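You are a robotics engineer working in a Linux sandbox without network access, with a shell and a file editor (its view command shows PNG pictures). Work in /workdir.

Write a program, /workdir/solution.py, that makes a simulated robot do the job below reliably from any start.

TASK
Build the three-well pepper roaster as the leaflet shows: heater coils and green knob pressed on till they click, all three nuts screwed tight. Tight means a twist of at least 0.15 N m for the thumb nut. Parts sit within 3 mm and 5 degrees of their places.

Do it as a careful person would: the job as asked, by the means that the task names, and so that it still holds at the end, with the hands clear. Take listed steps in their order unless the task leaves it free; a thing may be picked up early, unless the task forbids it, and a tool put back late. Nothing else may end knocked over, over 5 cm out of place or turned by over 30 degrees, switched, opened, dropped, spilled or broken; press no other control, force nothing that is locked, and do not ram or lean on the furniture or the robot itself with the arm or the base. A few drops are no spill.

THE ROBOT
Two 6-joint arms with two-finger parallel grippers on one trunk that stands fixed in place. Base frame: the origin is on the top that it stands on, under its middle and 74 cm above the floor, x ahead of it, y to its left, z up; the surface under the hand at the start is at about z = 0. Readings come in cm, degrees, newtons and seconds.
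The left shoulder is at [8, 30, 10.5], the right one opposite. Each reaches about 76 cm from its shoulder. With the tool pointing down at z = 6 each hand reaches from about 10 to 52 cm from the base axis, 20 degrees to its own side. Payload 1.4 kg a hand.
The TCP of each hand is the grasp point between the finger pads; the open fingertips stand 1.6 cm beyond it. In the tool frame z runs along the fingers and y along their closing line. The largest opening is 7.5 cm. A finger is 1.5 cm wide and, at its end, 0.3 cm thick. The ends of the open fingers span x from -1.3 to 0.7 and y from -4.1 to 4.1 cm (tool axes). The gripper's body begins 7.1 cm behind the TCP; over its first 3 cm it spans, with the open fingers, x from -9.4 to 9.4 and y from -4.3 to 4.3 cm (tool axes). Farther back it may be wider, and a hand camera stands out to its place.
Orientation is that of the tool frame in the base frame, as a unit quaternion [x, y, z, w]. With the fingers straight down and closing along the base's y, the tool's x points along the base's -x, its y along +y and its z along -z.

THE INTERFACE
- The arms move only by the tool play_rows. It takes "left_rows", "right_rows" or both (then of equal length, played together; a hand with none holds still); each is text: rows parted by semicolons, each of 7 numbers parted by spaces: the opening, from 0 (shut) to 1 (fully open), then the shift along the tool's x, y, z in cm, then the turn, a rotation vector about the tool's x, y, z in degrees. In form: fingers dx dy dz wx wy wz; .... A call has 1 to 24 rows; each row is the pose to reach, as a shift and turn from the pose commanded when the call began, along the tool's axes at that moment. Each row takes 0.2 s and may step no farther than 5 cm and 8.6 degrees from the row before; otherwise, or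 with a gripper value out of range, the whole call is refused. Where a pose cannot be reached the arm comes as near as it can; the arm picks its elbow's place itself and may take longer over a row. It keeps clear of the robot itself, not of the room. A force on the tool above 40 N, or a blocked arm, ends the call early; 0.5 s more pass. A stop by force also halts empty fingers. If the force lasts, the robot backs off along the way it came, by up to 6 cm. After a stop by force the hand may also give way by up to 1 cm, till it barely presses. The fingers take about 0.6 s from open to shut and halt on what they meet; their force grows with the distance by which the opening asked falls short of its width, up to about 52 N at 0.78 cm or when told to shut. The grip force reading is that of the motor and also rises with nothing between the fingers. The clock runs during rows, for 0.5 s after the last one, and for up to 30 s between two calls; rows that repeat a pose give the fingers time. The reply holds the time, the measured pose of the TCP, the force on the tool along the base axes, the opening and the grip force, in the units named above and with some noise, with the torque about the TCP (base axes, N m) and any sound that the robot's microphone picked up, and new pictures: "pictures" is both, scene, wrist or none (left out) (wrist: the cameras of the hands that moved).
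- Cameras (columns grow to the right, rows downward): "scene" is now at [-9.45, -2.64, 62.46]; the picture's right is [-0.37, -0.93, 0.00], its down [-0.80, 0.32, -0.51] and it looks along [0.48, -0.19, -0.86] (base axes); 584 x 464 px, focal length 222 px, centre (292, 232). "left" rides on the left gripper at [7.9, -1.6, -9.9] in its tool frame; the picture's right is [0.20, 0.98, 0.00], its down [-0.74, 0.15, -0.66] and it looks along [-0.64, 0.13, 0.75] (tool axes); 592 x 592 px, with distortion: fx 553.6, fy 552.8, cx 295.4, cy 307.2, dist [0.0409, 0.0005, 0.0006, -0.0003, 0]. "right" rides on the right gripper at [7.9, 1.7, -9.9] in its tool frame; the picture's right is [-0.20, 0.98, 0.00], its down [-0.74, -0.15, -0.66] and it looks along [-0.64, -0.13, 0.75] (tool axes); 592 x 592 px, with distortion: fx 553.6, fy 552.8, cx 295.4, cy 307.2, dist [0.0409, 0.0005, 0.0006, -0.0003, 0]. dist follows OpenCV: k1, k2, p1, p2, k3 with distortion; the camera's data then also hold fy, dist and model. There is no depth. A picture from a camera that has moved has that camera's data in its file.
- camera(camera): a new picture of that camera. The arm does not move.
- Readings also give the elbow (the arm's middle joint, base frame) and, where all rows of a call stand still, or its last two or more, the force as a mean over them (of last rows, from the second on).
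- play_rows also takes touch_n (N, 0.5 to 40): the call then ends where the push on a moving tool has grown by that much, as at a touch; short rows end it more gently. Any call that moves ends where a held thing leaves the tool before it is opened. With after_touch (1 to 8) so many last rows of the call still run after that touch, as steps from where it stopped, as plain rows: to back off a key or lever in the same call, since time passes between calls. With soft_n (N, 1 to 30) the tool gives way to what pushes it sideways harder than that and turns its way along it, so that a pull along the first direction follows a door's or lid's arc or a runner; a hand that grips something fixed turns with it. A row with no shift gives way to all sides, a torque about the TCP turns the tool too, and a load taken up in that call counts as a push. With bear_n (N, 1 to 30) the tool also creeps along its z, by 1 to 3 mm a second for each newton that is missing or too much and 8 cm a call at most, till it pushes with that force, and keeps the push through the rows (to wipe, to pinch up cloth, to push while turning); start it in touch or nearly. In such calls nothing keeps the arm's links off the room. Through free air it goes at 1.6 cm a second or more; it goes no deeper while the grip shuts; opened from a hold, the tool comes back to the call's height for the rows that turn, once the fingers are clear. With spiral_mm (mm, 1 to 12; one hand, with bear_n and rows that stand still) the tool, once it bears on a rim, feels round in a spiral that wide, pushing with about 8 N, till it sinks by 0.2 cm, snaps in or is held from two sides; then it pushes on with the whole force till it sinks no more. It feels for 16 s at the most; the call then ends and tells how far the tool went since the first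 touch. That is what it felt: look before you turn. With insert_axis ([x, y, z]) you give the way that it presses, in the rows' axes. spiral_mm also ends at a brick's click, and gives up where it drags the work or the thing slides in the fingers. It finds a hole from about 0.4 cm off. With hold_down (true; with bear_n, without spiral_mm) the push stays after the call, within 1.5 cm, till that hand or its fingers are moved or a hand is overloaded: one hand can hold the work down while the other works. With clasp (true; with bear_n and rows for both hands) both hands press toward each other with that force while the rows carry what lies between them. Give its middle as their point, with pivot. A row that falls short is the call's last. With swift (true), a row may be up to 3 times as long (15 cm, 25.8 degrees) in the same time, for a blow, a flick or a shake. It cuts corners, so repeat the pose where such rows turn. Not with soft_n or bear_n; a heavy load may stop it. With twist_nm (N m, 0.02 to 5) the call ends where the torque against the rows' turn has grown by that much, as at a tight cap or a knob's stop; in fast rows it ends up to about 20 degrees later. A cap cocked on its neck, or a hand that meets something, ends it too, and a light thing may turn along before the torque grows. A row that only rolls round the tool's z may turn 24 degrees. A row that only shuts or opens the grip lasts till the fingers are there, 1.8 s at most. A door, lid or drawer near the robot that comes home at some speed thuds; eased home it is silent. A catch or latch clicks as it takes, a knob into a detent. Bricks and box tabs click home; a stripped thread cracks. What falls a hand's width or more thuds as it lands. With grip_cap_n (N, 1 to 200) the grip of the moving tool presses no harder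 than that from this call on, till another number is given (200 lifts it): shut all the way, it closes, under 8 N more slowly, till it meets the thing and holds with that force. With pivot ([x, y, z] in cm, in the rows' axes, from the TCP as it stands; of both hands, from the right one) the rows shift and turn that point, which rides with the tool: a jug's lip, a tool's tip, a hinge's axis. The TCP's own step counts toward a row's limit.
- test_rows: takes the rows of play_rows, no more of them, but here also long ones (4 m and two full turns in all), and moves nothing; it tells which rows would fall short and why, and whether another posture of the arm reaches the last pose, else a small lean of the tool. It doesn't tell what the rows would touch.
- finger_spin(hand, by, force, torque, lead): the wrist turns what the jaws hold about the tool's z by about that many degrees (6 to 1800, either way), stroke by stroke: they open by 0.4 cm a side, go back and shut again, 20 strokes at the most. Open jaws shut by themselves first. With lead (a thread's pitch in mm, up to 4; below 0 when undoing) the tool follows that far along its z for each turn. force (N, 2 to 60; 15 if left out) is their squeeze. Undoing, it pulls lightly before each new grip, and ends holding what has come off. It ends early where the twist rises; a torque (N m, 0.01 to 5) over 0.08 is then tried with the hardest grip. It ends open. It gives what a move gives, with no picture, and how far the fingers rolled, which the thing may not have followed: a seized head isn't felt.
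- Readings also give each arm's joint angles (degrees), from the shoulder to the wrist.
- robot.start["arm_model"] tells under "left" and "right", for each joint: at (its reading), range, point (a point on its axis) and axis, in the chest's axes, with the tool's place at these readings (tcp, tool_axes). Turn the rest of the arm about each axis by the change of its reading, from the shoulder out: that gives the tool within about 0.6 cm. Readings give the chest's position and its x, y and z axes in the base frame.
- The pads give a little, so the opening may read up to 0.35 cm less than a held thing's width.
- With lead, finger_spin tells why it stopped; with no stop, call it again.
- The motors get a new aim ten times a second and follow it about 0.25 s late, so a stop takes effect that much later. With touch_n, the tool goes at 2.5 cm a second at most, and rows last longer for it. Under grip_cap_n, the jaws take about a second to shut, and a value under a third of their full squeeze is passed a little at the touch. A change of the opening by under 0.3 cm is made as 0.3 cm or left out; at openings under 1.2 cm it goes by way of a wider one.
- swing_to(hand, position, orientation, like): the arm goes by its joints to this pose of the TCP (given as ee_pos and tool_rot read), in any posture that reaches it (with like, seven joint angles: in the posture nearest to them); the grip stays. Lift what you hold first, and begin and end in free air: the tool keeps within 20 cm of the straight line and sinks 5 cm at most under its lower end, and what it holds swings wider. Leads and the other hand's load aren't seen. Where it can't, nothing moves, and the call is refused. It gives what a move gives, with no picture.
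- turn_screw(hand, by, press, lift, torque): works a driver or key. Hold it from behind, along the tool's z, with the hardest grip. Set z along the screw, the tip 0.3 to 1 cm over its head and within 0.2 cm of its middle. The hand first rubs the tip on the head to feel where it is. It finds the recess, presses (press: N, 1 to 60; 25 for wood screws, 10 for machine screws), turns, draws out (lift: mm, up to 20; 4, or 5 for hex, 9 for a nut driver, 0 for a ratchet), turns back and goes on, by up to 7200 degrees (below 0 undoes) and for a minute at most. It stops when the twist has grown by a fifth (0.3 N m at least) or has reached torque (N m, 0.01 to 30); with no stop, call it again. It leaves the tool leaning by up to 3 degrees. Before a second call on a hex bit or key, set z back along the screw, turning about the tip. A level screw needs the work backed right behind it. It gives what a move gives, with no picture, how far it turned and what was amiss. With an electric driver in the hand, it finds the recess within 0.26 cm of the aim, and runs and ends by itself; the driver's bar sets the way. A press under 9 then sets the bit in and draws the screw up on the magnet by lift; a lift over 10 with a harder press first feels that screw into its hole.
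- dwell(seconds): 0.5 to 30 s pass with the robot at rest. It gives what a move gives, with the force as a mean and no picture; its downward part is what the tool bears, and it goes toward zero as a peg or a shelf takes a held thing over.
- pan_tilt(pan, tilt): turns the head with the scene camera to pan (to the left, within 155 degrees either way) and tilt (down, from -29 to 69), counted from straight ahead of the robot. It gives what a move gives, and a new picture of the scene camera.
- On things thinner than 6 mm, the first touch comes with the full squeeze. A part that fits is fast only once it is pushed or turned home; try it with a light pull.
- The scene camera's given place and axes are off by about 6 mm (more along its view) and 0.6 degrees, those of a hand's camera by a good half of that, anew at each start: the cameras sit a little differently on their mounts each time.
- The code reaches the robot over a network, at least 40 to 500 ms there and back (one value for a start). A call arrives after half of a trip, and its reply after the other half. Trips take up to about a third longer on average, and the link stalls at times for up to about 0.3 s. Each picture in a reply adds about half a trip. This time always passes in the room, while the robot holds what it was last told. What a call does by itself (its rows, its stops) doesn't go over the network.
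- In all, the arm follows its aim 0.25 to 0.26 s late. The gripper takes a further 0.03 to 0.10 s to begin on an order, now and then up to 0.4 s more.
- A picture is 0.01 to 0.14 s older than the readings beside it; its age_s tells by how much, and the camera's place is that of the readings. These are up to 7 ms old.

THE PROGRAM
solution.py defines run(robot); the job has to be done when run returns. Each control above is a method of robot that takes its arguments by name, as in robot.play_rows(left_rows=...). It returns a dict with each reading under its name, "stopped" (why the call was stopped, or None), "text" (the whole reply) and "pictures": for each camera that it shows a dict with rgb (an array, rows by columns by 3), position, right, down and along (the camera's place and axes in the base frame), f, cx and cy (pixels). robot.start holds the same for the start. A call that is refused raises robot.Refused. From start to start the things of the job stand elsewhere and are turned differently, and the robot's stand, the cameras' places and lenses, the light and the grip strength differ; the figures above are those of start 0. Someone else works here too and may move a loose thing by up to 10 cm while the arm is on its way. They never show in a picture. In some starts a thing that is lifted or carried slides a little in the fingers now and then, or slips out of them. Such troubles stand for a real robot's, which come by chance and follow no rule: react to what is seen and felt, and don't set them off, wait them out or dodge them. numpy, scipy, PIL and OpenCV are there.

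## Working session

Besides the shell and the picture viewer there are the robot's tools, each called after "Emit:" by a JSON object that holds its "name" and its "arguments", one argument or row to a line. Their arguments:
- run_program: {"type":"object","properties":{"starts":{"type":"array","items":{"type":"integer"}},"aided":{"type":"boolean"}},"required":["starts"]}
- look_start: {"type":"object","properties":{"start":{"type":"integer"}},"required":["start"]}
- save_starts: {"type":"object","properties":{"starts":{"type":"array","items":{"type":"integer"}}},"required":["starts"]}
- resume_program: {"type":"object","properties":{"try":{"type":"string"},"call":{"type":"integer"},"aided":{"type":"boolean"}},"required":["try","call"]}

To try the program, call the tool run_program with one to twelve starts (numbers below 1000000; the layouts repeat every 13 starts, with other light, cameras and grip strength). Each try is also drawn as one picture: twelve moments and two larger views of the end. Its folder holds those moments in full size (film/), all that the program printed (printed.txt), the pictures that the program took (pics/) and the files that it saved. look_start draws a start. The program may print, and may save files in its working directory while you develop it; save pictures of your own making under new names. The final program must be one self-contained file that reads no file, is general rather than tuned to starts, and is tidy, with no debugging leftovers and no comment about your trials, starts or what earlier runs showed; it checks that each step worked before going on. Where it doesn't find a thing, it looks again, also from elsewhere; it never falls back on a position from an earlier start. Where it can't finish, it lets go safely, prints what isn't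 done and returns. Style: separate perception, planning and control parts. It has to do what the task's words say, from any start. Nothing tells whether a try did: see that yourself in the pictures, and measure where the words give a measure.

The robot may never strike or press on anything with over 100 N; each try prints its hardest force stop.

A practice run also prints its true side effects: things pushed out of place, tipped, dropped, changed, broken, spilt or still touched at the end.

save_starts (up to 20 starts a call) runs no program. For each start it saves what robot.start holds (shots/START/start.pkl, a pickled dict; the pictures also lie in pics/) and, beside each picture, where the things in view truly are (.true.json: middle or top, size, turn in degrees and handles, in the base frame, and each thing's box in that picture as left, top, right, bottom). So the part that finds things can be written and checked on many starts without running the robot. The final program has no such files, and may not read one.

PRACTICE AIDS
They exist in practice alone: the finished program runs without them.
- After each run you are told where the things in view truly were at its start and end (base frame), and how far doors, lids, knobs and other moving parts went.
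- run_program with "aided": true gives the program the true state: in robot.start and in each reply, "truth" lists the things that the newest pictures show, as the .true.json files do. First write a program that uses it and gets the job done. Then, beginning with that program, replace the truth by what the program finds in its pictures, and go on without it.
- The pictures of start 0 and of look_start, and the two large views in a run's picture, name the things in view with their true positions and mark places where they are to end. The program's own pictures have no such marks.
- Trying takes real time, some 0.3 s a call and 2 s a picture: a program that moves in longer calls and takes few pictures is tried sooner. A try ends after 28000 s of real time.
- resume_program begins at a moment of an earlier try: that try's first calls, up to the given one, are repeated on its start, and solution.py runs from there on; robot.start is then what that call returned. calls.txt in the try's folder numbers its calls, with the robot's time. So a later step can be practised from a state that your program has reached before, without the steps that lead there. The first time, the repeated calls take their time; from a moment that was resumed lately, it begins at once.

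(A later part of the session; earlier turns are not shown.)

```bash
cd /workdir/dev && cat p5_world.py
```

```text
# ======================================================================================
# Perception: one Kalman filter over the errors of arms and cameras and the parts' poses
# ======================================================================================
class Belief:
    def __init__(self):
        self.mean, self.cov = np.zeros(0), np.zeros((0, 0))

    def add(self, deviations):
        """New unknowns with these standard deviations. Gives their place in the state."""
        self.mean = np.r_[self.mean, np.zeros(len(deviations))]
        self.cov = block_diag(self.cov, np.diag(np.square(deviations)))
        return slice(len(self.mean) - len(deviations), len(self.mean))

    def fade(self, block, keep, root):
        """Keeps only a share of what is known about some unknowns, and adds noise to them."""
        keep = np.broadcast_to(keep, len(root))
        self.mean[block] *= keep
        self.cov[block] *= keep[:, None]
        self.cov[:, block] *= keep
        self.cov[block, block] += root @ root.T

    def learn(self, slopes, expected, fit):
        gain = self.cov @ slopes.T @ np.linalg.inv(expected)
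        self.mean += gain @ fit.twist
        self.cov -= gain @ (expected - fit.spread) @ gain.T
        self.cov = (self.cov + self.cov.T) / 2


class Mounted:
    """Something that rides on a carrier, or stands fixed if it has none, at a pose that is not known exactly."""

    def __init__(self, belief, carrier, local, root):
        self.belief, self.block = belief, belief.add(np.zeros(6))
        self.mount(carrier, local, root)

    def mount(self, carrier, local, root):
        self.carrier, self.local = carrier, local
        self.belief.fade(self.block, 0.0, root)

    def loosen(self, root):
        self.belief.fade(self.block, 1.0, root)

    @property
    def relative(self):
        return self.local @ twist_motion(self.belief.mean[self.block], ORIGIN)

    @property
    def frame(self):
        return self.relative if self.carrier is None else self.carrier.frame @ self.relative

    def slopes(self, pivot):
        """Its twist about the pivot for each unknown of the filter."""
        result = np.zeros((6, len(self.belief.mean))) if self.carrier is None else self.carrier.slopes(pivot)
        result[:, self.block] += frame_twists(self.frame, pivot)
        return result


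class Hand:
    """Where a tool truly is: the joints are off their readings by offsets, bending, play and a changing rest."""
    WOBBLE = np.array([0.1, 0.1, 0.1, 0.18, 0.18, 0.18])

    def __init__(self, belief, side):
        self.belief, self.side = belief, side
        self.stand = Mounted(belief, None, pose(SHOULDER[side]), spread_of(0.35, 0.35))
        self.blocks = [belief.add(deviations) for deviations in
                       ([1.5] * 6, [0.2, 0.06, 0.06, 0.5, 0.7, 0.7], [0.2] * 6, self.WOBBLE)]
        self.joints, self.lag, self.gap = None, np.zeros(6), WIDEST

    def read(self, joints, lag, gap):
        if self.joints is not None:
            keep = np.exp(-np.abs(joints - self.joints) / 15 - np.abs(joints - self.joints).max() / 60 - 0.003)
            self.belief.fade(self.blocks[-1], keep, np.diag(self.WOBBLE * np.sqrt(1 - keep ** 2)))
        self.joints, self.lag, self.gap = joints, lag, gap

    def _causes(self, joints, lag):
        torques = weight_torques(self.side, joints) + STIFFNESS * lag
        return [np.ones(6), torques, np.tanh(torques / (0.6 * STIFFNESS * FRICTION)), np.ones(6)]

    def errors(self, joints, lag=0.0):
        return sum(self.belief.mean[block] * cause for block, cause in zip(self.blocks, self._causes(joints, lag)))

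    @property
    def footing(self):
        return self.stand.frame @ pose(-SHOULDER[self.side])

    @property
    def true_joints(self):
        return self.joints + self.errors(self.joints, self.lag)

    @property
    def frame(self):
        return self.footing @ tool_pose(self.side, self.true_joints)

    def slopes(self, pivot):
        result, twists = self.stand.slopes(pivot), joint_twists(self.side, self.joints, pivot)
        for block, cause in zip(self.blocks, self._causes(self.joints, self.lag)):
            result[:, block] += twists * cause
        return result


class Part(Mounted):
    """A part on the table, in a hand or on the base. `play` is how it may shift unseen where it is now.

    It is `seated` once it sits on its `seat`, and `fast` once it needs no more pressing or turning.
    """

    def __init__(self, belief, kind):
        super().__init__(belief, None, np.eye(4), spread_of(0, 0))
        self.kind, self.known, self.play = kind, False, spread_of(0, 0)
        self.seat, self.seated, self.fast, self.failed_grasps = None, False, False, []

    @property
    def place(self):
        return self.frame[:3, 3]

    @property
    def body(self):
        return Body(SHAPES[self.kind], self.frame)

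    def stand_at(self, frame, doubt):
        """Takes the part to stand upright on the table near this pose."""
        keyed = self.kind in PERIOD
        self.mount(None, pose(frame[:3, 3] * (1, 1, 0), about_z(bearing(frame[:3, 0]))),
                   spread_of((doubt, doubt, 0.01), (0.03, 0.03, 8.0 * keyed)))
        self.known, self.play = True, spread_of((0.1, 0.1, 0), (0, 0, 0.6 * keyed))

    def ride(self, hand, relative):
        """Takes the part to be held. It can slide along the pads and swivel between them."""
        self.play = frame_twists(inverse(relative), ORIGIN) @ spread_of((0.07, 0.025, 0.07), (0.35, 0.9, 0.35))
        self.play[5] *= 1.0 if self.kind in PERIOD else 0.01
        self.mount(hand, relative, 1.5 * self.play)

    def sit_on(self, base, local):
        self.play = spread_of(0.06, (0.4, 0.4, 0.4 * (self.kind in PERIOD)))
        self.mount(base, local, self.play)


SPOTS = table_grid(2.0) + 0.7 * UP


class World:
    """All that the program knows about where things are."""

    def __init__(self):
        self.belief = Belief()
        self.hands = {side: Hand(self.belief, side) for side in SHOULDER}
        self.cameras = {side: Mounted(self.belief, self.hands[side], CAMERA_MOUNT[side], spread_of(0.28, 0.3))
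                        for side in SHOULDER}
        self.cameras["scene"] = Mounted(self.belief, None, np.eye(4), spread_of((0.5, 0.5, 0.8), 0.5))
        self.gains = {name: np.ones(3) for name in self.cameras}
        self.parts = [Part(self.belief, kind) for kind, count in COUNTS.items() for _ in range(count)]
        self.base = self.parts[0]
        self.uncalibrated, self.bounds = set(SHOULDER), (47.0, 50.0, -75.0)
        self.unsearched, self.vacated = np.ones(SPOTS.shape[:2]), []

    def bodies(self, without=()):
        return [part.body for part in self.parts if part.known and part not in without]

    def take_bounds(self):
        """The leaflet stands just behind the parts, and the room ends some way beside them."""
        bodies = self.bodies()
        self.bounds = (max([self.bounds[0]] + [body.place[0] + body.solids[0].radius - 0.5 for body in bodies]),
                       max([self.bounds[1]] + [body.place[1] + 18 for body in bodies]),
                       min([self.bounds[2]] + [body.place[1] - 25 for body in bodies]))

    def view(self, name, picture):
        """A picture, with its colours balanced and its camera where it is believed to be."""
        view = View(picture)
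        gain = view.mat_gain()
        self.gains[name] = self.gains[name] if gain is None else gain
        view.balance(self.gains[name])
        view.camera = self.cameras[name]
        if name == "scene":
            view.camera.local = view.frame
        view.frame = view.camera.frame
        return view

    def mask_robot(self, view):
        mask, cover = view.silhouette(), view.cover
        for side, hand in self.hands.items():
            blocks = [carry(hand.frame, block) for block in hand_blocks(side, hand.gap)]
            capsules = arm_capsules(side, hand.true_joints)
            if view.camera.carrier is hand:
                cover = view.distances(blocks[:-1])
            else:
                mask |= view.silhouette(blocks, capsules + [(SHOULDER[side] * (1, 1, 0), SHOULDER[side], 4.5)])
        view.cover = ndimage.minimum_filter(np.where(mask, 0, cover), 7 if view.camera.carrier else 3)

    def _measure(self, view, thing, pivot, size, sketch):
        """Fits an outline within what the filter allows."""
        slopes = thing.slopes(pivot) - view.camera.slopes(pivot)
        sight = pivot - view.eye
        pixel = np.linalg.norm(sight) / view.focal[0]
        noise = block_diag((0.015 + 0.35 * pixel) ** 2 * np.eye(3) + (0.35 * pixel / size) ** 2 * np.outer(sight, sight),
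                           (0.05 + 30 * pixel / size) ** 2 * np.eye(3))
        expected = slopes @ self.belief.cov @ slopes.T + noise
        fit = fit_outline(sketch, pivot, expected)
        fit.slopes, fit.expected = slopes, expected
        return fit

    def _accept(self, view, fit, least_share, least_count):
        """Learns from a fit if it is good."""
        fit.good = (fit.share >= least_share and fit.count >= least_count
                    and fit.twist @ np.linalg.solve(fit.expected, fit.twist) < 40)
        if fit.good:
            self.belief.learn(fit.slopes, fit.expected, fit)
            view.frame = view.camera.frame
        return fit.good

    def observe_fingers(self, view):
        """Learns how a hand's camera sits from where it shows its own fingers."""
        hand = view.camera.carrier
        frame, blocks = hand.frame, finger_blocks(hand.gap)

        def sketch(motion, coarseness, _):
            return finger_outline(view, [carry(motion @ frame, block) for block in blocks], 5 * coarseness)
        return self._accept(view, self._measure(view, hand, frame[:3, 3], 4.0, sketch), 0.6, 40)

    def _match(self, view, part):
        body, others = part.body, self.bodies(without=[part])
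        middle = carry(body.frame, UP * body.height / 2)
        spacing = np.clip(0.2 * body.radius * view.focal[0] / np.linalg.norm(middle - view.eye), 1.5, 5.0)

        def sketch(motion, coarseness, beyond):
            return body_outline(view, Body(body.solids, motion @ body.frame), others, spacing * coarseness, beyond)
        return self._measure(view, part, middle, max(body.radius, body.height / 2), sketch)

    def find(self, view, part, doubts=(0, 3, 9), least_share=0.45):
        """Looks for a part where it is believed to be, allowing for a shift only if that explains the picture better."""
        before, best = self.belief.cov.copy(), None
        for doubt in doubts:
            part.loosen(doubt * part.play)
            fit = self._match(view, part)
            if best is None or (fit.count > 1.15 * best.count + 3 and fit.share > best.share + 0.08):
                best, loosened = fit, self.belief.cov
            self.belief.cov = before.copy()
            if best.share > 0.62:
                break
        self.belief.cov = loosened
        if not self._accept(view, best, least_share, 10):
            self.belief.cov = before
        return best

    def edges_in_view(self, view, part):
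        """About how many pixels of its outline a part should show."""
        if not (part.known and view.covers(part.body)):
            return 0
        spacing = np.clip(0.5 * part.body.radius * view.focal[0] / np.linalg.norm(part.place - view.eye), 2.0, 9.0)
        return spacing * len(body_outline(view, part.body, self.bodies(without=[part]), spacing))

    def find_all(self, view, parts):
        """Observes those of the parts that show in a view, beginning with the one that shows most.

        Gives the fits of those that ought to show well.
        """
        edges, fits = {part: self.edges_in_view(view, part) for part in parts}, {}
        for part in sorted(parts, key=edges.get, reverse=True):
            if edges[part] >= 60:
                fits[part] = self.find(view, part, (0, 3) if edges[part] >= 400 or part.carrier is None else (0,))
        return {part: fit for part, fit in fits.items() if edges[part] >= (150 if view.camera.carrier else 90)}

    def built(self):
        return [part for part in self.parts if part.known and self.base in (part, part.carrier)]

    def lose(self, part):
        """Gives up where a part was believed to be, and makes the table round there due for a search."""
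        self.vacated.append((part.kind, part.place))
        nearness = np.exp(-0.5 * (np.linalg.norm((SPOTS - part.place)[..., :2], axis=-1) / 8) ** 2)
        self.unsearched = np.maximum(self.unsearched, 0.15 + 10 * nearness)
        part.known = part.seated = part.fast = False

    def is_there(self, view, part):
        """Observes a part on the table. A faint outline is excused where no mat shows in its place."""
        fit = self.find(view, part)
        if fit.good or mat_showing(view, part.body, self.bodies(without=[part])) > 0.08:
            return fit.good
        return self.find(view, part, (0,), 0.3).good

    def check_loose(self, view, without=()):
        """Observes the parts on the table. Gives those that are not where they were, and are now lost."""
        fits = self.find_all(view, [part for part in self.parts[1:] if part.carrier is None and part not in without])
        gone = [part for part, fit in fits.items()
                if fit.share < 0.3 and mat_showing(view, part.body, self.bodies(without=[part])) > 0.15]
        for part in gone:
            self.lose(part)
        return gone

    def note_searched(self, view):
        spots = SPOTS.reshape(-1, 3)
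        away = np.linalg.norm(spots - view.eye, axis=1)
        seen = ((view.depth(spots) > 5) & (view.sight(view.project(spots), 25) > away)
                & (cast(view.eye, unit(spots - view.eye), self.bodies() + FEET)[0] > away - 0.5))
        left = np.clip(away / 150, 0.05, 1) ** 2 if view.camera.carrier else 0.4
        self.unsearched *= np.where(seen, left, 1.0).reshape(self.unsearched.shape)

    def likeliest_spot(self, part):
        """Where to look next for a part, or None if all has been searched."""
        near_base = np.exp(-(np.linalg.norm(SPOTS - self.base.place, axis=-1) / 50) ** 2) if self.base.known else 1.0
        chances = self.unsearched * near_base * self.free_for(part, SPOTS) * self.within_bounds(SPOTS, -2.0)
        chances = ndimage.gaussian_filter(chances, 3.0, mode="constant")
        if chances.max() < 0.004:
            return None
        spot = SPOTS[np.unravel_index(np.argmax(chances), chances.shape)]
        self.unsearched *= 1 - 0.7 * np.exp(-0.5 * (np.linalg.norm(SPOTS - spot, axis=-1) / 7) ** 2)
        return spot

    def within_bounds(self, places, margin):
        back, left, right = self.bounds
        x, y = places[..., 0], places[..., 1]
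        return (x > 8 + margin) & (x < back - margin) & (y < left - margin) & (y > right + margin)

    def free_for(self, part, places, margin=-0.8):
        """Whether the part could stand at each of these places, given the others."""
        radius = SHAPES[part.kind][0].radius
        free = np.all([np.linalg.norm(places - foot.place, axis=-1) > 5 + max(2 * margin, 0) for foot in FEET], axis=0)
        for other in self.parts:
            if other.known and other is not part and other.carrier is None:
                reach = other.body.radius if margin > 0 else SHAPES[other.kind][0].radius
                free &= np.linalg.norm(places - other.place, axis=-1) > radius + reach + margin
        return free

    def missing(self, *kinds):
        return [part for part in self.parts if not part.known and (part.kind in kinds or not kinds)]

    def _try_at(self, view, part, frame):
        """Takes a part to stand near a pose, if the picture bears that out."""
        def merit(turned):
            part.stand_at(turned, 1.0)
            return self._match(view, part).merit
        if part.kind in PERIOD:
            frame = max((frame @ pose(rotation=about_z(yaw)) for yaw in range(0, 120, 20)), key=merit)
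        part.stand_at(frame, 1.0)
        part.known = self.find(view, part, (0,), 0.55).good

    def search(self, view, kind):
        """Looks anywhere in the picture for the parts of this kind that are not known.

        A place from which such a part was lost is believed again only from a hand's camera.
        """
        missing = self.missing(kind)
        if not missing:
            return
        barred = [place for lost, place in self.vacated if lost == kind and view.camera.carrier is None]
        for frame in likely_poses(view, kind, lambda places: self.free_for(missing[0], places), len(missing) + 3):
            place = frame[:3, 3]
            if missing and self.free_for(missing[0], place) and all(flat_distance(place, old) > 1.5 for old in barred):
                self._try_at(view, missing[0], frame)
                missing = self.missing(kind)

    def orient_base(self, view):
        """The bare base looks alike every third of a turn, but for its control box."""
        frames = [self.base.frame @ pose(rotation=about_z(yaw)) for yaw in (0, 120, 240)]
        showing = [box_showing(view, frame) for frame in frames]
        if self.base.known and max(showing) > showing[0] + 0.25:
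            self.base.stand_at(frames[np.argmax(showing)], 0.5)
            self.find(view, self.base)
```

```bash
cd /workdir/dev && cat p6_plan.py
```

```text
# ======================================================================================
# Planning: free space, routes and viewpoints. Joint angles here are the true ones.
# ======================================================================================
FAR_ENOUGH, TRAVEL_GAP, SLANT, LEAST_ROOM, HARDEST_PRESS = 4.0, 2.5, 8.0, 2.5, 42.0
JOINT_WEIGHTS = np.array([1.0, 1.0, 1.0, 0.6, 0.6, 0.4])


class Trouble(Exception):
    """A step cannot go on as planned."""


def _skin(block, spacing):
    """Points on the sides and ends of a block."""
    rings = [ring for low, high in zip(block, block[1:]) for ring in
             np.linspace(low, high, 2 + int(np.linalg.norm(high - low, axis=1).max() / spacing))[:-1]] + [block[-1]]
    lines = [(ring[k], ring[k - 1]) for ring in rings for k in range(4)]
    lines += [((ring[0] + ring[3]) / 2, (ring[1] + ring[2]) / 2) for ring in (block[0], block[-1])]
    return np.vstack([np.linspace(start, end, 1 + int(np.linalg.norm(end - start) / spacing), endpoint=False)
                      for start, end in lines])


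def _beads(capsules):
    """Capsules as strings of spheres, in rows of x, y, z and radius."""
    return np.vstack([np.linspace(np.r_[start, radius], np.r_[end, radius], 2 + int(np.linalg.norm(end - start) / radius))
                      for start, end, radius in capsules])


def _as_beads(points, radius):
    return np.c_[points, np.broadcast_to(radius, len(points))]


_FINGER_SKIN = np.vstack([_skin(corners(FINGER[:4]), 0.6), _skin(corners(FINGER[3:]), 1.1)])
FINGER_BEADS = _as_beads(_FINGER_SKIN, 0.035 * (TIP - _FINGER_SKIN[:, 2]))
CASE_BEADS = {side: np.vstack([_as_beads(_skin(block, 1.3), margin) for block, margin in zip(hand_blocks(side, 0)[2:], (0.4, 1.2))])
              for side in SHOULDER}


def hand_beads(side, gap):
    one = FINGER_BEADS + (0, gap / 2, 0, 0)
    return np.vstack([CASE_BEADS[side], one, one * (1, -1, 1, 1)])


def body_beads(body):
    beads = []
    for solid in body.solids:
        angles = np.linspace(0, 2 * np.pi, 6 + int(5 * solid.radius), endpoint=False)
        for height in np.linspace(solid.foot, solid.top, 2 + int((solid.top - solid.foot) / 3)):
            beads.append(np.c_[solid.x + solid.radius * np.cos(angles), solid.y + solid.radius * np.sin(angles),
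                               np.full(len(angles), height)])
    return _as_beads(carry(body.frame, np.vstack(beads)), 0.0)


def body_gap(beads, body):
    """The least distance between spheres and a body, up to FAR_ENOUGH."""
    local = (beads[:, :3] - body.place) @ body.frame[:3, :3]
    reach = FAR_ENOUGH + beads[:, 3]
    near = (local[:, 2] < body.height + reach) & (np.hypot(local[:, 0], local[:, 1]) < body.radius + reach)
    if not near.any():
        return FAR_ENOUGH
    (x, y, z), radii, least = local[near].T, beads[near, 3], FAR_ENOUGH
    for solid in body.solids:
        aside = np.hypot(x - solid.x, y - solid.y) - solid.radius
        for hole_x, hole_y, radius in solid.holes:
            aside = np.maximum(aside, radius - np.hypot(x - hole_x, y - hole_y))
        above = np.maximum(solid.foot - z, z - solid.top)
        distance = np.where((aside > 0) & (above > 0), np.hypot(aside, above), np.maximum(aside, above))
        least = min(least, (distance - radii).min())
    return least


class Space:
    """The room that one arm has, with what it holds, among the things as they are now believed to be.

    With `alone`, the other arm is taken to have made way. Below `floor` there may be things that are not known.
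    """

    def __init__(self, world, side, load=None, ignore=(), alone=False, floor=0.0):
        self.side, self.floor, hand = side, floor, world.hands[side]
        self.footing, self.errors, self.here = hand.footing, hand.errors(hand.joints), hand.true_joints
        self.bodies = world.bodies(without=[load, *ignore]) + FEET
        self.load = np.zeros((0, 4)) if load is None else body_beads(Body(SHAPES[load.kind], load.relative))
        other = world.hands[OTHER[side]]
        gripper = [(carry(other.frame, (x, 0, -7)), carry(other.frame, (0, 0, -1)), 4.5) for x in (-7, 7)]
        self.robot = _beads([POLE] + ([] if alone else arm_capsules(other.side, other.true_joints) + gripper))
        self.back, self.left, self.right = world.bounds

    def tool_at(self, joints):
        return self.footing @ tool_pose(self.side, joints)

    def room(self, joints):
        return -90.0 if joints is None else joint_room(joints - self.errors)

    def solve(self, tool, room=LEAST_ROOM):
        joints = joints_for(self.side, inverse(self.footing) @ tool)
        return joints if self.room(joints) >= room else None

    def can_press(self, joints, point):
        """Whether the soft arm can be commanded far enough beyond a posture to press its hardest at a point."""
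        aim = joints + bearing_down(self.side, joints, HARDEST_PRESS, point)
        return self.room(aim) >= 0 and guard_gap(self.side, aim - self.errors) >= 0.6

    def gap(self, joints, opening, table=True):
        """The least distance of arm, hand and load from anything else. Without `table`, fingers may go near that."""
        tool, capsules = self.tool_at(joints), arm_capsules(self.side, joints)
        held = np.vstack([hand_beads(self.side, opening), self.load])
        held[:, :3] = carry(tool, held[:, :3])
        upper, lower = _beads(capsules[:2]), _beads(capsules[2:])
        beads = np.vstack([lower, held])
        x, y, z, radii = beads.T
        leaflet = np.minimum(0.88 * (self.back + 0.52 * np.minimum(z, 28) - x), 99)
        walls = np.minimum(np.maximum(leaflet, np.minimum(z - 28, 72 - x)), np.minimum(self.left - y, y - self.right))
        over_table = (z - radii)[:None if table else len(lower) + len(CASE_BEADS[self.side])]
        least = min(FAR_ENOUGH, (walls - radii).min(), over_table.min() - self.floor,
                    2 * guard_gap(self.side, joints - self.errors) - 1.0)
        coarse = np.vstack([upper, lower, held[::12] + (0, 0, 0, 1.0)])
        least = min(least, (cdist(coarse[:, :3], self.robot[:, :3]) - coarse[:, 3:] - self.robot[:, 3]).min() - 1.0)
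        low, high = (beads[:, :3] - radii[:, None]).min(0), (beads[:, :3] + radii[:, None]).max(0)
        for body in self.bodies:
            reach = max(body.radius, body.height) + FAR_ENOUGH
            if (body.place > low - reach).all() and (body.place < high + reach).all():
                least = min(least, body_gap(beads, body))
        return least

    def raised(self, joints, height):
        """A posture with the TCP above its present place, leaning and drawn in no more than the arm needs."""
        tool = self.tool_at(joints)
        if tool[2, 3] >= height:
            return joints
        out = unit((tool[:3, 3] - SHOULDER[self.side]) * (1, 1, 0))
        changes = [(pull, pitch) for pull in (0, 2, 5, 9, 14, -3, -7, -12) for pitch in range(0, 66, 3)]
        for pull, pitch in sorted(changes, key=lambda change: 4 * abs(change[0]) + change[1]):
            found = self.solve(pose(np.r_[tool[:2, 3], height] - pull * out, turn(pitch * np.cross(out, UP)) @ tool[:3, :3]))
            if found is not None:
                return found
        return joints

    def ascent(self, joints, height, slant=0.0):
        """Postures on the way up to a height. With `slant`, the hand first backs off so far along its fingers."""
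        steps, tool = [joints], self.tool_at(joints)
        if slant and tool[2, 3] < height:
            backing = (self.solve(tool @ pose(-share * slant * UP), 0.0) for share in (0.25, 0.5, 0.75, 1.0))
            steps += takewhile(lambda found: found is not None, backing)
        start = self.tool_at(steps[-1])[2, 3]
        for level in np.linspace(start, height, 2 + int(max(height - start, 0) / 3.5))[1:]:
            steps.append(self.raised(steps[-1], level))
        return steps

    def escape(self, height, opening):
        """The way up to a height: upright, unless backing off along the fingers keeps clearer of things."""
        paths = [self.dense(self.ascent(self.here, height, slant)) for slant in (0.0, SLANT)]
        crowding = [sum(np.exp(-2 * self.gap(joints, opening)) for joints in path) for path in paths]
        return paths[int(crowding[1] < 0.7 * crowding[0] - 0.3)]

    def stride(self, start, end):
        """The length of a move, with turns counted as the way that they take the hand's corners."""
        motion = inverse(self.tool_at(start)) @ self.tool_at(end)
        return max(np.linalg.norm(motion[:3, 3]), 0.55 * np.linalg.norm(turn_vector(motion[:3, :3])),
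                   0.45 * np.abs(end - start).max())

    def dense(self, stops):
        return np.vstack([np.linspace(start, end, 1 + int(self.stride(start, end) / 1.5), endpoint=False)
                          for start, end in zip(stops, stops[1:])] + [stops[-1]])

    def _slack(self, path, opening, needed):
        """The gaps along a path, or None where one is less than needed."""
        gaps = np.zeros(len(path))
        for index in np.argsort(np.arange(len(path)) % 4, kind="stable"):
            gaps[index] = self.gap(path[index], opening)
            if gaps[index] < needed(path[index]):
                return None
        return gaps

    def _plain_paths(self, start, goal, slants):
        """The straight way, and those over the top at rising heights, at last with the arm drawn in."""
        lowest = min(self.tool_at(joints)[2, 3] for joints in (start, goal))
        tops = [0.0] + [top for top in (8, 12, 16, 20, 24, 28, 33, 39) if top > lowest]
        for folded, top, slant in product((False, True), tops, product(*slants)):
            up, down = self.ascent(start, top, slant[0]), self.ascent(goal, top, slant[1])[::-1]
            between = [np.r_[end[0], PARKED[1:5], end[5]] for end in (up[-1], down[0])] if folded else []
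            yield self.dense(up + between + down)

    def _winding_path(self, start, goal, clear):
        """Grows a tree of clear steps from each end till the two meet, and straightens the way through them."""
        chance, trees = np.random.default_rng(0), [[[start]], [[goal]]]

        def grow(tree, target, most):
            branch = min(tree, key=lambda stops: np.linalg.norm((stops[-1] - target) * JOINT_WEIGHTS))
            steps = list(takewhile(clear, self.dense([branch[-1], target])[1:most]))
            tree += [branch + [steps[-1]]] if steps else []
            return branch + steps[-1:]

        for count in range(300):
            one, other = trees[count % 2], trees[1 - count % 2]
            target = one[chance.integers(len(one))][-1] + chance.normal(0, chance.choice((5, 20)), 6) / JOINT_WEIGHTS
            half = grow(one, np.clip(target, JOINT_LOW + 8, JOINT_HIGH - 8), 8)
            rest = grow(other, half[-1], None)
            if np.allclose(half[-1], rest[-1]):
                stops = (half + rest[-2::-1])[::-1 if count % 2 else 1]
                for index in range(len(stops) - 2, 0, -1):
                    if all(map(clear, self.dense([stops[index - 1], stops[index + 1]]))):
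                        del stops[index]
                return self.dense(stops)
        raise Trouble(f"the {self.side} arm has no clear way")

    def route(self, goal, opening):
        """A clear path to these joint angles, and the gaps along it. Near its ends it may come as close as they do."""
        ends = [(self.tool_at(joints)[:3, 3], self.gap(joints, opening)) for joints in (self.here, goal)]

        def needed(joints):
            place = self.tool_at(joints)[:3, 3]
            return min(wanted, *(min(0.7 * gap, gap) - 0.15 + 0.2 * np.linalg.norm(place - end) for end, gap in ends))

        slants = [(0.0, SLANT) if gap < 1.5 else (0.0,) for _, gap in ends]
        margins = (TRAVEL_GAP, 1.6, 1.0, 0.6)
        for wanted, paths in zip(margins, tee(self._plain_paths(self.here, goal, slants), len(margins))):
            for path in paths:
                gaps = self._slack(path, opening, needed)
                if gaps is not None:
                    return path, gaps
        wanted = 1.0
        path = self._winding_path(self.here, goal, lambda joints: self.gap(joints, opening) >= needed(joints))
        return path, np.array([self.gap(joints, opening) for joints in path])

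    def viewpoints(self, target, distance, elevations):
        """Postures from which the hand's camera sees a point, the handiest first."""
        found, mount = [], inverse(CAMERA_MOUNT[self.side])
        for elevation in elevations:
            for azimuth in range(0, 360, 30):
                camera = about_z(azimuth) @ about_y(-90 - elevation)
                for roll in range(0, 360, 30):
                    frame = pose(target - distance * camera[:, 2], camera @ about_z(roll) @ about_x(-9))
                    joints = self.solve(frame @ mount, 6.0)
                    if joints is not None and abs(joints[4] - 90) < 60:
                        found.append(joints)
        for joints in sorted(found, key=lambda joints: np.linalg.norm((joints - self.here) * JOINT_WEIGHTS)):
            if self.gap(joints, WIDEST) >= TRAVEL_GAP + 0.5:
                yield joints


# ======================================================================================
# Planning: where the parts go, and how to hold them
# ======================================================================================
class Grip:
    """How a kind of part is handled.

    tip: height of the fingertips on the part; width: what lies between them; aside: a wall pinch's way from the axis;
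    opening, release: the gap before taking it and after; gates: heights over its seat at which it enters a guide;
    rest: the height to which it sinks without being pressed or turned; coax: the push that may help it into a guide.
    """

    def __init__(self, tip, width, opening, release, gates, rest=0.0, aside=0.0, coax=0.0):
        self.tip, self.width, self.opening, self.release = tip, width, opening, release
        self.gates, self.rest, self.aside, self.coax = gates, rest, aside, coax


GRIPS = {"coil": Grip(5.3, 7.0, WIDEST, WIDEST, (0.65,), rest=0.12, coax=5.0),
         "well": Grip(8.6, 6.0, WIDEST, 7.2, (7.4,)),
         "shell": Grip(8.8, 0.35, 2.6, 1.4, (13.2, 8.2, 1.45), aside=8.86),
         "plate": Grip(0.9, 1.6, 3.6, 3.0, (2.0,)),
         "nut": Grip(0.35, 2.25, 4.0, 3.6, (1.6,), rest=0.7, coax=3.0),
         "lid": Grip(1.75, 1.75, 3.8, 3.2, (0.7,)),
         "knob": Grip(0.45, 2.6, 4.4, 3.2, (0.95,), rest=0.3, coax=6.0)}
SEATS = {"coil": [ring + FLOOR * UP for ring in RINGS], "well": [ring + FLOOR * UP for ring in RINGS],
         "shell": [LEDGE * UP], "plate": [13.6 * UP], "nut": [rod + 14.0 * UP for rod in RODS],
         "lid": [ring + 13.7 * UP for ring in RINGS], "knob": [SHAFT + 2.3 * UP]}
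PRESSED = ("coil", "knob")
HOVER, NUT_GRIP_LIFT, THREAD_PITCH = 1.0, 0.25, 0.1
PITCHES = (0, 7, 14, 21, 28, 35, 42, 50, -10, -20, -28, -36)


def grasp_pose(kind, pitch, flank):
    """The tool's pose in the frame of a part that it takes with heading zero."""
    grip, rotation = GRIPS[kind], hand_rotation(0.0, pitch)
    depth = Body(SHAPES[kind], np.eye(4)).height - grip.tip
    pad = rotation @ (-0.15, 0.0, TIP - 0.45 * depth)
    lowest = (corners(FINGER[:2]).reshape(-1, 3) @ rotation[2]).min()
    return pose((-pad[0], flank * grip.aside, grip.tip - lowest), rotation)


def clearing_lift(kind):
    """How far the open hand rises to be clear of a part."""
    return Body(SHAPES[kind], np.eye(4)).height - GRIPS[kind].tip + HOVER


class Stance:
    """A way to stand at a part or a seat: the part's yaw in the frame of that place, and how good it is."""

    def __init__(self, yaw, merit):
        self.yaw, self.merit = yaw, merit


def comfort(gap):
    return np.sqrt(gap) if gap > 0.1 else 3.2 * gap


def best_stance(space, frame, grasp, lifts, opening, yaws, least_gap):
    """Of the yaws of a grasp about a frame's axis, the one with the most room at the lifts (highest first), or None."""
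    reachable = []
    for yaw in yaws:
        tool, postures = frame @ pose(rotation=about_z(yaw)) @ grasp, []
        for lift in lifts:
            postures.append(space.solve(shifted(tool, lift * UP), LEAST_ROOM if least_gap > 0 else 1.0))
            if postures[-1] is None:
                break
        else:
            room = min(space.room(joints) for joints in postures)
            twisted = max(abs(joints[4] - 90) + 0.25 * abs(joints[5]) for joints in postures)
            reachable.append((0.08 * min(room, 12.0) - 0.006 * twisted, yaw, postures))
    best = None
    for ease, yaw, postures in sorted(reachable, key=lambda found: -found[0]):
        gaps = []
        for joints in postures:
            gaps.append(min(space.gap(joints, opening, table=False), 1.5))
            merit = ease + comfort(min(gaps)) + 0.5 * comfort(gaps[0])
            if gaps[-1] < least_gap or (best is not None and merit <= best.merit):
                break
        else:
            best = Stance(yaw, merit)
    return best


def pick_stance(space, part, grasp, yaws=range(0, 360, 6)):
    lift = clearing_lift(part.kind)
    return best_stance(space, part.frame, grasp, (lift, 0.0, lift / 2), GRIPS[part.kind].opening, yaws, 0.1)


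def seat_stance(space, kind, seat, grasp, turned=0.0, least_gap=0.05):
    """`turned` is the yaw of the grasp on a part that has to sit the right way round."""
    grip = GRIPS[kind]
    top = max(grip.gates[0] + HOVER + 0.5, clearing_lift(kind))
    yaws = turned + np.arange(0, 360, PERIOD.get(kind, 2 if kind == "knob" else 6))
    if kind in PRESSED:
        postures = [space.solve(seat @ pose(rotation=about_z(yaw)) @ grasp) for yaw in yaws]
        yaws = [yaw for yaw, joints in zip(yaws, postures)
                if joints is not None and space.can_press(joints, seat[:3, 3])]
    bottom = NUT_GRIP_LIFT if kind == "nut" else 0.0
    return best_stance(space, seat, grasp, [top, *np.arange(bottom, top - 1, 2.0)], grip.release, yaws,
                       least_gap - 0.45 * (kind == "knob"))


class Plan:
    """Which arm takes a part, the tool's pose on the part, and how good the stances for taking and setting down are."""

    def __init__(self, side, pitch, hold, taking, merit):
        self.side, self.pitch, self.hold, self.taking, self.merit = side, pitch, hold, taking, merit


def plan_transfer(world, part, seat):
    """The best plan for bringing a part to a seat, or None. Grasps that have failed on it are shunned.

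    A nut that is hard to get at may be taken with the hand leaning sideways: it squares itself between the pads.
    """
    grip, own, best = GRIPS[part.kind], Body(SHAPES[part.kind], np.eye(4)), None
    spaces = [Space(world, side, None, [part], alone=True) for side in SHOULDER]
    leans = list(product(PITCHES, [0])) + (list(product((-20, -28), (-16, 16))) if part.kind == "nut" else [])
    for (pitch, roll), space, flank in product(leans, spaces, (-1, 1) if grip.aside else (0,)):
        cost = 0.022 * abs(pitch) + 0.02 * abs(roll) + 0.25 * part.failed_grasps.count((space.side, pitch))
        cost += 0.04 * max(pitch - 30, 0) * (part.kind in PRESSED)
        grasp, case = grasp_pose(part.kind, pitch, flank), CASE_BEADS[space.side].copy()
        case[:, :3] = carry(grasp, case[:, :3])
        if body_gap(case, own) < 0.5 or (best is not None and (2.8 - cost < best.merit or (roll and best.taking > 2))):
            continue
        leaning = pose((0.7 + 0.032 * abs(roll)) * UP, about_x(roll)) @ pose(-0.7 * UP) @ grasp
        for yaws in [[yaw] for yaw in range(0, 360, 6)] if part.kind in PERIOD else [range(0, 360, 6)]:
            pick = pick_stance(space, part, leaning, yaws)
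            stance = pick and seat_stance(space, part.kind, seat, grasp, pick.yaw)
            if stance:
                merit = 0.7 * min(pick.merit, stance.merit) + 0.3 * stance.merit - cost
                if best is None or merit > best.merit:
                    best = Plan(space.side, pitch, pose(rotation=about_z(pick.yaw)) @ leaning, pick.merit, merit)
    return best


def plan_turning(spaces, seat):
    """The arm and grasp that turn a nut on this seat farthest in a stroke, with the stroke's first and last yaw."""
    found = []
    for space, pitch in product(spaces, PITCHES[1:6]):
        grasp = grasp_pose("nut", pitch, 0)

        def fits(yaw):
            tool = seat @ pose(rotation=about_z(yaw)) @ grasp
            postures = [space.solve(shifted(tool, lift * UP), 5.0) for lift in (NUT_GRIP_LIFT, 1.0, 2.5)]
            return (all(joints is not None for joints in postures) and abs(postures[0][4] - 90) < 40
                    and space.gap(postures[0], GRIPS["nut"].opening, table=False) > 0.15)
        stance = seat_stance(space, "nut", seat, grasp)
        if stance:
            first, last = (stance.yaw + step * len(list(takewhile(fits, stance.yaw + step * np.arange(1, 30))))
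                           for step in (3.0, -3.0))
            found.append((first - last - 1.5 * pitch, space.side, grasp, first, last))
    if not found:
        raise Trouble("no arm can turn the nut")
    return max(found, key=lambda choice: choice[0])[1:]


def free_spots(world, part):
    """A few places on the table where a part can be stood, those in best reach of both arms first."""
    places = table_grid(4.0).reshape(-1, 3)
    places = places[world.free_for(part, places, 3.0) & world.within_bounds(places, part.body.radius + 3)]
    return [pose(place) for place in sorted(places, key=lambda place: flat_distance(place, (28, 0)))[:25:2]]


def next_transfer(world, kind):
    """Pairs the loose parts of a kind with the free seats. Gives the next pair, with its plan if there is one.

    A hard seat comes early, while there is room round it, and a part that is hard to take comes late, likewise.
    """
    parts = [part for part in world.parts if part.kind == kind and part.known]
    free = [seat for seat in SEATS[kind] if not any(part.seated and part.seat is seat for part in parts)]
    loose = [part for part in parts if not part.seated]
    loose = [part for part in loose if part.carrier is world.base][:1] or loose
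    if not loose:
        raise Trouble(f"a {kind} is not to be found")
    plans = [[plan_transfer(world, part, world.base.frame @ pose(seat))
              if part.carrier is None or part.seat is seat else None for seat in free] for part in loose]
    merits = np.array([[-9.0 if plan is None else plan.merit for plan in row] for row in plans])
    rows = np.arange(len(loose))
    pairing = min(permutations(range(len(free)), len(loose)), key=lambda order: np.exp(-2 * merits[rows, order]).sum())
    chosen = [(part, free[column], row[column]) for part, row, column in zip(loose, plans, pairing)]
    return min(chosen, key=lambda pair: np.inf if pair[2] is None else pair[2].merit + 5 * max(2.4 - pair[2].taking, 0))
```

```bash
cd /workdir/dev && cat p7_control.py
```

```text
# ======================================================================================
# Control: moving the soft arms exactly, and pushing with a known force
# ======================================================================================
MOST_ROWS, ROW_SHIFT, ROW_TURN = 24, 4.9, 8.5
SHAKE, CALMING = FRICTION * (1, 1, -1, 1, 1, 1), np.linspace(1.5, 0.6, 8)
SLUGGISH = np.array([0.0, 0.0, 0.0, 0.4, 0.4, 0.4])
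REST_NOISE, AIM_DOUBT, ASTRAY = 0.1, 0.5, (4.0, 10.0)
FULL_GRIP = 200
ASIDE = {"left": -30.0, "right": -55.0}


class Arm:
    """Drives one arm in joint space.

    `aim` is the posture that is believed to be commanded: the one to which the arm goes when shaken free of friction.
    """

    def __init__(self, rig, side):
        self.rig, self.side, self.hand = rig, side, rig.world.hands[side]
        self.aim, self.doubt, self.opening, self.load = None, AIM_DOUBT, WIDEST, None
        self.force, self.twist, self.sounds, self.halt = np.zeros(3), 0.0, [], None

    def read(self, reply):
        rotation = Rotation.from_quat(reply[self.side + "_tool_rot"]).as_matrix()
        joints = joints_for(self.side, pose(reply[self.side + "_ee_pos"], rotation))
        if joints is None:
            joints = np.delete(reply[self.side + "_joint angles"], 2)
        if self.aim is None:
            self.aim, self.doubt = joints, AIM_DOUBT
        else:
            self.doubt = min(np.hypot(self.doubt, 0.004 * np.abs(joints - self.hand.joints).max() + 0.02), AIM_DOUBT)
        self.hand.read(joints, joints - self.aim, reply[self.side + "_finger_gap"])
        self.force, self.twist = np.array(reply[self.side + "_contact_force"]), reply[self.side + "_moment"][2]

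    def space(self, floor=0.0):
        return Space(self.rig.world, self.side, self.load, floor=floor)

    def aim_for(self, joints, force=0.0, point=ORIGIN):
        """The command that brings the true joints here while the tool bears down at a point with a force."""
        aim = joints - self.hand.errors(joints) + bearing_down(self.side, joints, force, point)
        if self.load is not None:
            carried = self.hand.footing @ tool_pose(self.side, joints) @ self.load.relative
            aim -= bearing_down(self.side, joints, WEIGHT[self.load.kind], carried[:3, 3])
        return aim

    def _next_rows(self, aims):
        """Takes one call's postures off a list, with more between those far apart. Gives their rows, and the last."""
        start, before, rows = inverse(tool_pose(self.side, self.aim)), self.aim, [np.zeros(6)]
        while aims and len(rows) <= MOST_ROWS and np.linalg.norm(rows[-1][3:]) < 120:
            row = motion_twist(start @ tool_pose(self.side, aims[0]), ORIGIN)
            if (np.linalg.norm((row - rows[-1]).reshape(2, 3), axis=1) > (ROW_SHIFT, ROW_TURN)).any():
                aims.insert(0, (before + aims[0]) / 2)
            else:
                before = aims.pop(0)
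                rows.append(row)
        return ";".join(" ".join(f"{value:.4f}" for value in (self.opening / WIDEST, *row)) for row in rows[1:]), before

    def play(self, aims, opening=None, may_stop=False, **options):
        """Plays these commanded postures, one a row. Gives the last reply."""
        lead_in = np.linspace(self.aim, aims[0], 2 + int(np.abs(aims[0] - self.aim).max() / 2.5))[1:-1]
        aims = list(np.clip(np.vstack([lead_in, aims]), JOINT_LOW + 0.3, JOINT_HIGH - 0.3))
        self.opening = self.opening if opening is None else opening
        while True:
            rows, last = self._next_rows(aims)
            reply = self.rig.robot.play_rows(**{self.side + "_rows": rows}, **options)
            self.halt, short = reply["stopped"], "out of reach" in reply["text"]
            self.aim = None if self.halt or short else last
            self.sounds += [reply["heard"]] if reply.get("heard") else []
            self.rig.read(reply)
            if short and not self.halt and self._astray(last):
                self.halt = "held back by its own limits"
            if self.halt and not may_stop:
                raise Trouble(f"the {self.side} arm was {self.halt}")
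            if self.halt or not aims:
                return reply

    def grip(self, opening, force=FULL_GRIP):
        self.play([self.aim] * 2, opening, grip_cap_n=force)

    def view(self):
        """A picture from the hand's camera, with the arm at rest."""
        return self.rig.view(self.side, self.play([self.aim], pictures="wrist"))

    def travel(self, goal, opening=None, floor=0.0):
        """Goes to a posture by a clear way."""
        space = self.space(floor)
        if opening is not None and opening < self.hand.gap - 0.3 and space.gap(space.here, opening) > 1.0:
            self.grip(opening)
        self.follow(space, *space.route(goal, max(opening or 0.0, self.hand.gap)), opening)

    def follow(self, space, path, gaps, opening=None):
        """Goes along a path, the slower the closer it comes to things."""
        lengths = np.array([space.stride(start, end) for start, end in zip(path, path[1:])]) + 1e-3
        speeds = np.clip(0.5 + 0.85 * ndimage.minimum_filter1d(gaps, 3), 0.6, 3.8)
        way = np.r_[0, np.cumsum(lengths)]
        speeds = np.minimum(speeds, np.sqrt(1.0 + 1.6 * np.minimum(way, way[-1] - way)))
        times = np.r_[0, np.cumsum(2 * lengths / (speeds[1:] + speeds[:-1]))]
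        moments = np.linspace(0, times[-1], 2 + int(times[-1]))[1:]
        self._lead(np.array([np.interp(moments, times, column) for column in np.transpose(path)]).T, opening, 0.0)
        self._revise_aim()
        if self._astray(path[-1] - self.hand.errors(path[-1])):
            raise Trouble(f"the {self.side} arm did not get to its goal")

    def _astray(self, joints):
        """Whether the tool is far from where these readings would have it."""
        miss = motion_twist(inverse(tool_pose(self.side, joints)) @ tool_pose(self.side, self.hand.joints), ORIGIN)
        return (np.linalg.norm(miss.reshape(2, 3), axis=1) > ASTRAY).any()

    def _revise_aim(self):
        """In free air the joints rest within their friction of the command, so a belief beyond that is wrong."""
        resting = self.aim_for(self.hand.true_joints)
        beyond = np.abs(self.aim - resting) > 1.25 * FRICTION + 0.25
        self.aim = np.where(beyond, resting + np.clip(self.aim - resting, -FRICTION, FRICTION), self.aim)
        self.doubt = AIM_DOUBT if beyond.any() else self.doubt

    def withdraw(self, height):
        """Goes up till the TCP is this high, leaning only where the arm is too short for that."""
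        space = self.space()
        path = space.escape(height, self.hand.gap)
        if len(path) > 2:
            self.follow(space, path, 0.25 * np.arange(len(path)))

    def park(self, swing=None):
        goal = np.r_[ASIDE[self.side] if swing is None else swing, PARKED[1:]]
        if np.abs(self.hand.true_joints - goal).max() > 8:
            self.travel(goal)

    def go_above(self, tool, lifts, opening=None):
        """Travels to the first of these heights above a pose that the arm can reach."""
        space = self.space()
        postures = [space.solve(shifted(tool, lift * UP), 0.5) for lift in lifts]
        postures = [joints for joints in postures if joints is not None]
        if not postures:
            raise Trouble(f"the {self.side} arm is too short")
        self.travel(postures[0], opening)

    def _postures(self, tools):
        path = [joints_for(self.side, inverse(self.hand.footing) @ tool) for tool in tools]
        if any(joints is None or joint_room(joints - self.hand.errors(joints)) < -1 for joints in path):
            raise Trouble(f"the {self.side} arm is too short")
        return path

    def _line(self, tool, speed):
        """True joint angles along the straight way to a pose, `speed` cm apart."""
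        start = self.hand.frame
        twist = motion_twist(tool @ inverse(start), start[:3, 3])
        count = 1 + int(max(np.linalg.norm(twist[:3]), 0.2 * np.linalg.norm(twist[3:])) / speed)
        return self._postures([twist_motion(share * twist, start[:3, 3]) @ start
                               for share in np.linspace(0, 1, count + 1)[1:]])

    def _lead(self, path, opening, haste, force=0.0, point=ORIGIN, **options):
        """Plays a path with each joint led by its friction, and the sluggish wrist by its speed."""
        steps, ways = np.diff([self.hand.true_joints, *path], axis=0), [np.zeros(6)]
        for step in steps:
            ways.append(np.clip(ways[-1] + step / 0.5, -1, 1))
        leads = 0.85 * FRICTION * ways[1:] + haste * SLUGGISH * np.vstack([steps[1:], np.zeros(6)])
        self.play([self.aim_for(joints, force, point) + lead for joints, lead in zip(path, leads)], opening, **options)

    def sweep(self, tools, opening, force, point, **options):
        """Goes through these poses, one a row, and bears down at a point."""
        self._lead(self._postures(tools), opening, 1.0, force, point, **options)

    def rise(self, height):
        """Goes straight up, and makes up for it once where the hand falls short."""
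        tool = shifted(self.hand.frame, height * UP)
        for _ in range(2):
            self._lead(self._line(tool, 0.6), None, 0.0)
            self._revise_aim()
            if self.hand.frame[2, 3] > tool[2, 3] - 0.45:
                break

    def _shake(self, aim):
        """The joints' shares of a shake. Close to the robot's own body, it goes along that and not toward it."""
        def room(shake):
            return min(guard_gap(self.side, aim + size * shake) for size in (-CALMING[0], CALMING[0]))
        if room(SHAKE) > 0.6:
            return SHAKE
        return max((SHAKE * (1, 1, 1, *signs) * (first, 1, 1, 1, 1, 1) for first, *signs in product((1, -1), repeat=4)), key=room)

    def ease(self, tool, speed, calming=CALMING):
        """Goes straight to a pose under a fine shake that frees the joints of friction, and then dies away."""
        line = self._line(tool, speed)
        aims = [self.aim_for(joints) for joints in line]
        sizes = np.r_[np.full((len(aims) + 1) // 2, 1.1), calming]
        shake = np.repeat(sizes * (-1) ** np.arange(len(sizes))[::-1], 2)
        middles = np.vstack([aims, np.tile(aims[-1], (len(shake) - len(aims), 1))])
        self.play(np.vstack([middles + shake[:, None] * self._shake(aims[-1]), aims[-1]]))
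        return line[-1]

    def miss(self, tool):
        """How far the fingertips, or the foot of the load, are from where this pose has them."""
        spot = TIP * UP if self.load is None else self.load.relative[:3, 3]
        return np.linalg.norm((carry(self.hand.frame, spot) - carry(tool, spot)) * (1, 1, 0.5))

    def settle(self, tool, within, tries=4):
        """Brings the tool to a nearby pose in free air. How it misses tells what is truly commanded."""
        for _ in range(tries):
            goal = self.ease(tool, 0.6)
            gain = self.doubt ** 2 / (self.doubt ** 2 + REST_NOISE ** 2)
            self.aim = self.aim + max(gain, 0.4) * np.clip(self.hand.true_joints - goal, -2.5, 2.5)
            self.doubt *= np.sqrt(1 - gain)
            if self.miss(tool) < within:
                return
        if self.miss(tool) > 1.0:
            raise Trouble(f"the {self.side} hand is held up")

    def push(self, tool, point, forces, shake=0.0):
        """Bears down at a point with these forces, one a row. Tells whether a limit ended that."""
        joints = self._postures([tool])[0]
        aims = np.array([self.aim_for(joints, force, point) for force in forces])
        aims[:-1] += shake * np.outer((-1) ** (np.arange(len(aims) - 1) // 2), self._shake(aims[0]))
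        self.play(aims, may_stop=True)
        return self.halt is not None


class Rig:
    """The robot with its two arms, and the world that its readings and pictures keep up to date."""

    def __init__(self, robot):
        self.robot, self.world = robot, World()
        self.arms = {side: Arm(self, side) for side in SHOULDER}
        self.read(robot.start)

    def read(self, reply):
        for arm in self.arms.values():
            arm.read(reply)

    def view(self, name, reply=None):
        """The picture of a camera in a reply, or a new one, with the robot masked out."""
        reply = self.robot.camera(camera=name) if reply is None else reply
        view = self.world.view(name, reply["pictures"][name])
        if name in self.world.uncalibrated and self.arms[name].load is None and self.world.observe_fingers(view):
            self.world.uncalibrated.remove(name)
        self.world.mask_robot(view)
        return view

    def use(self, side):
        """Gives an arm, with the other one out of its way."""
        self.arms[OTHER[side]].park()
        return self.arms[side]
```

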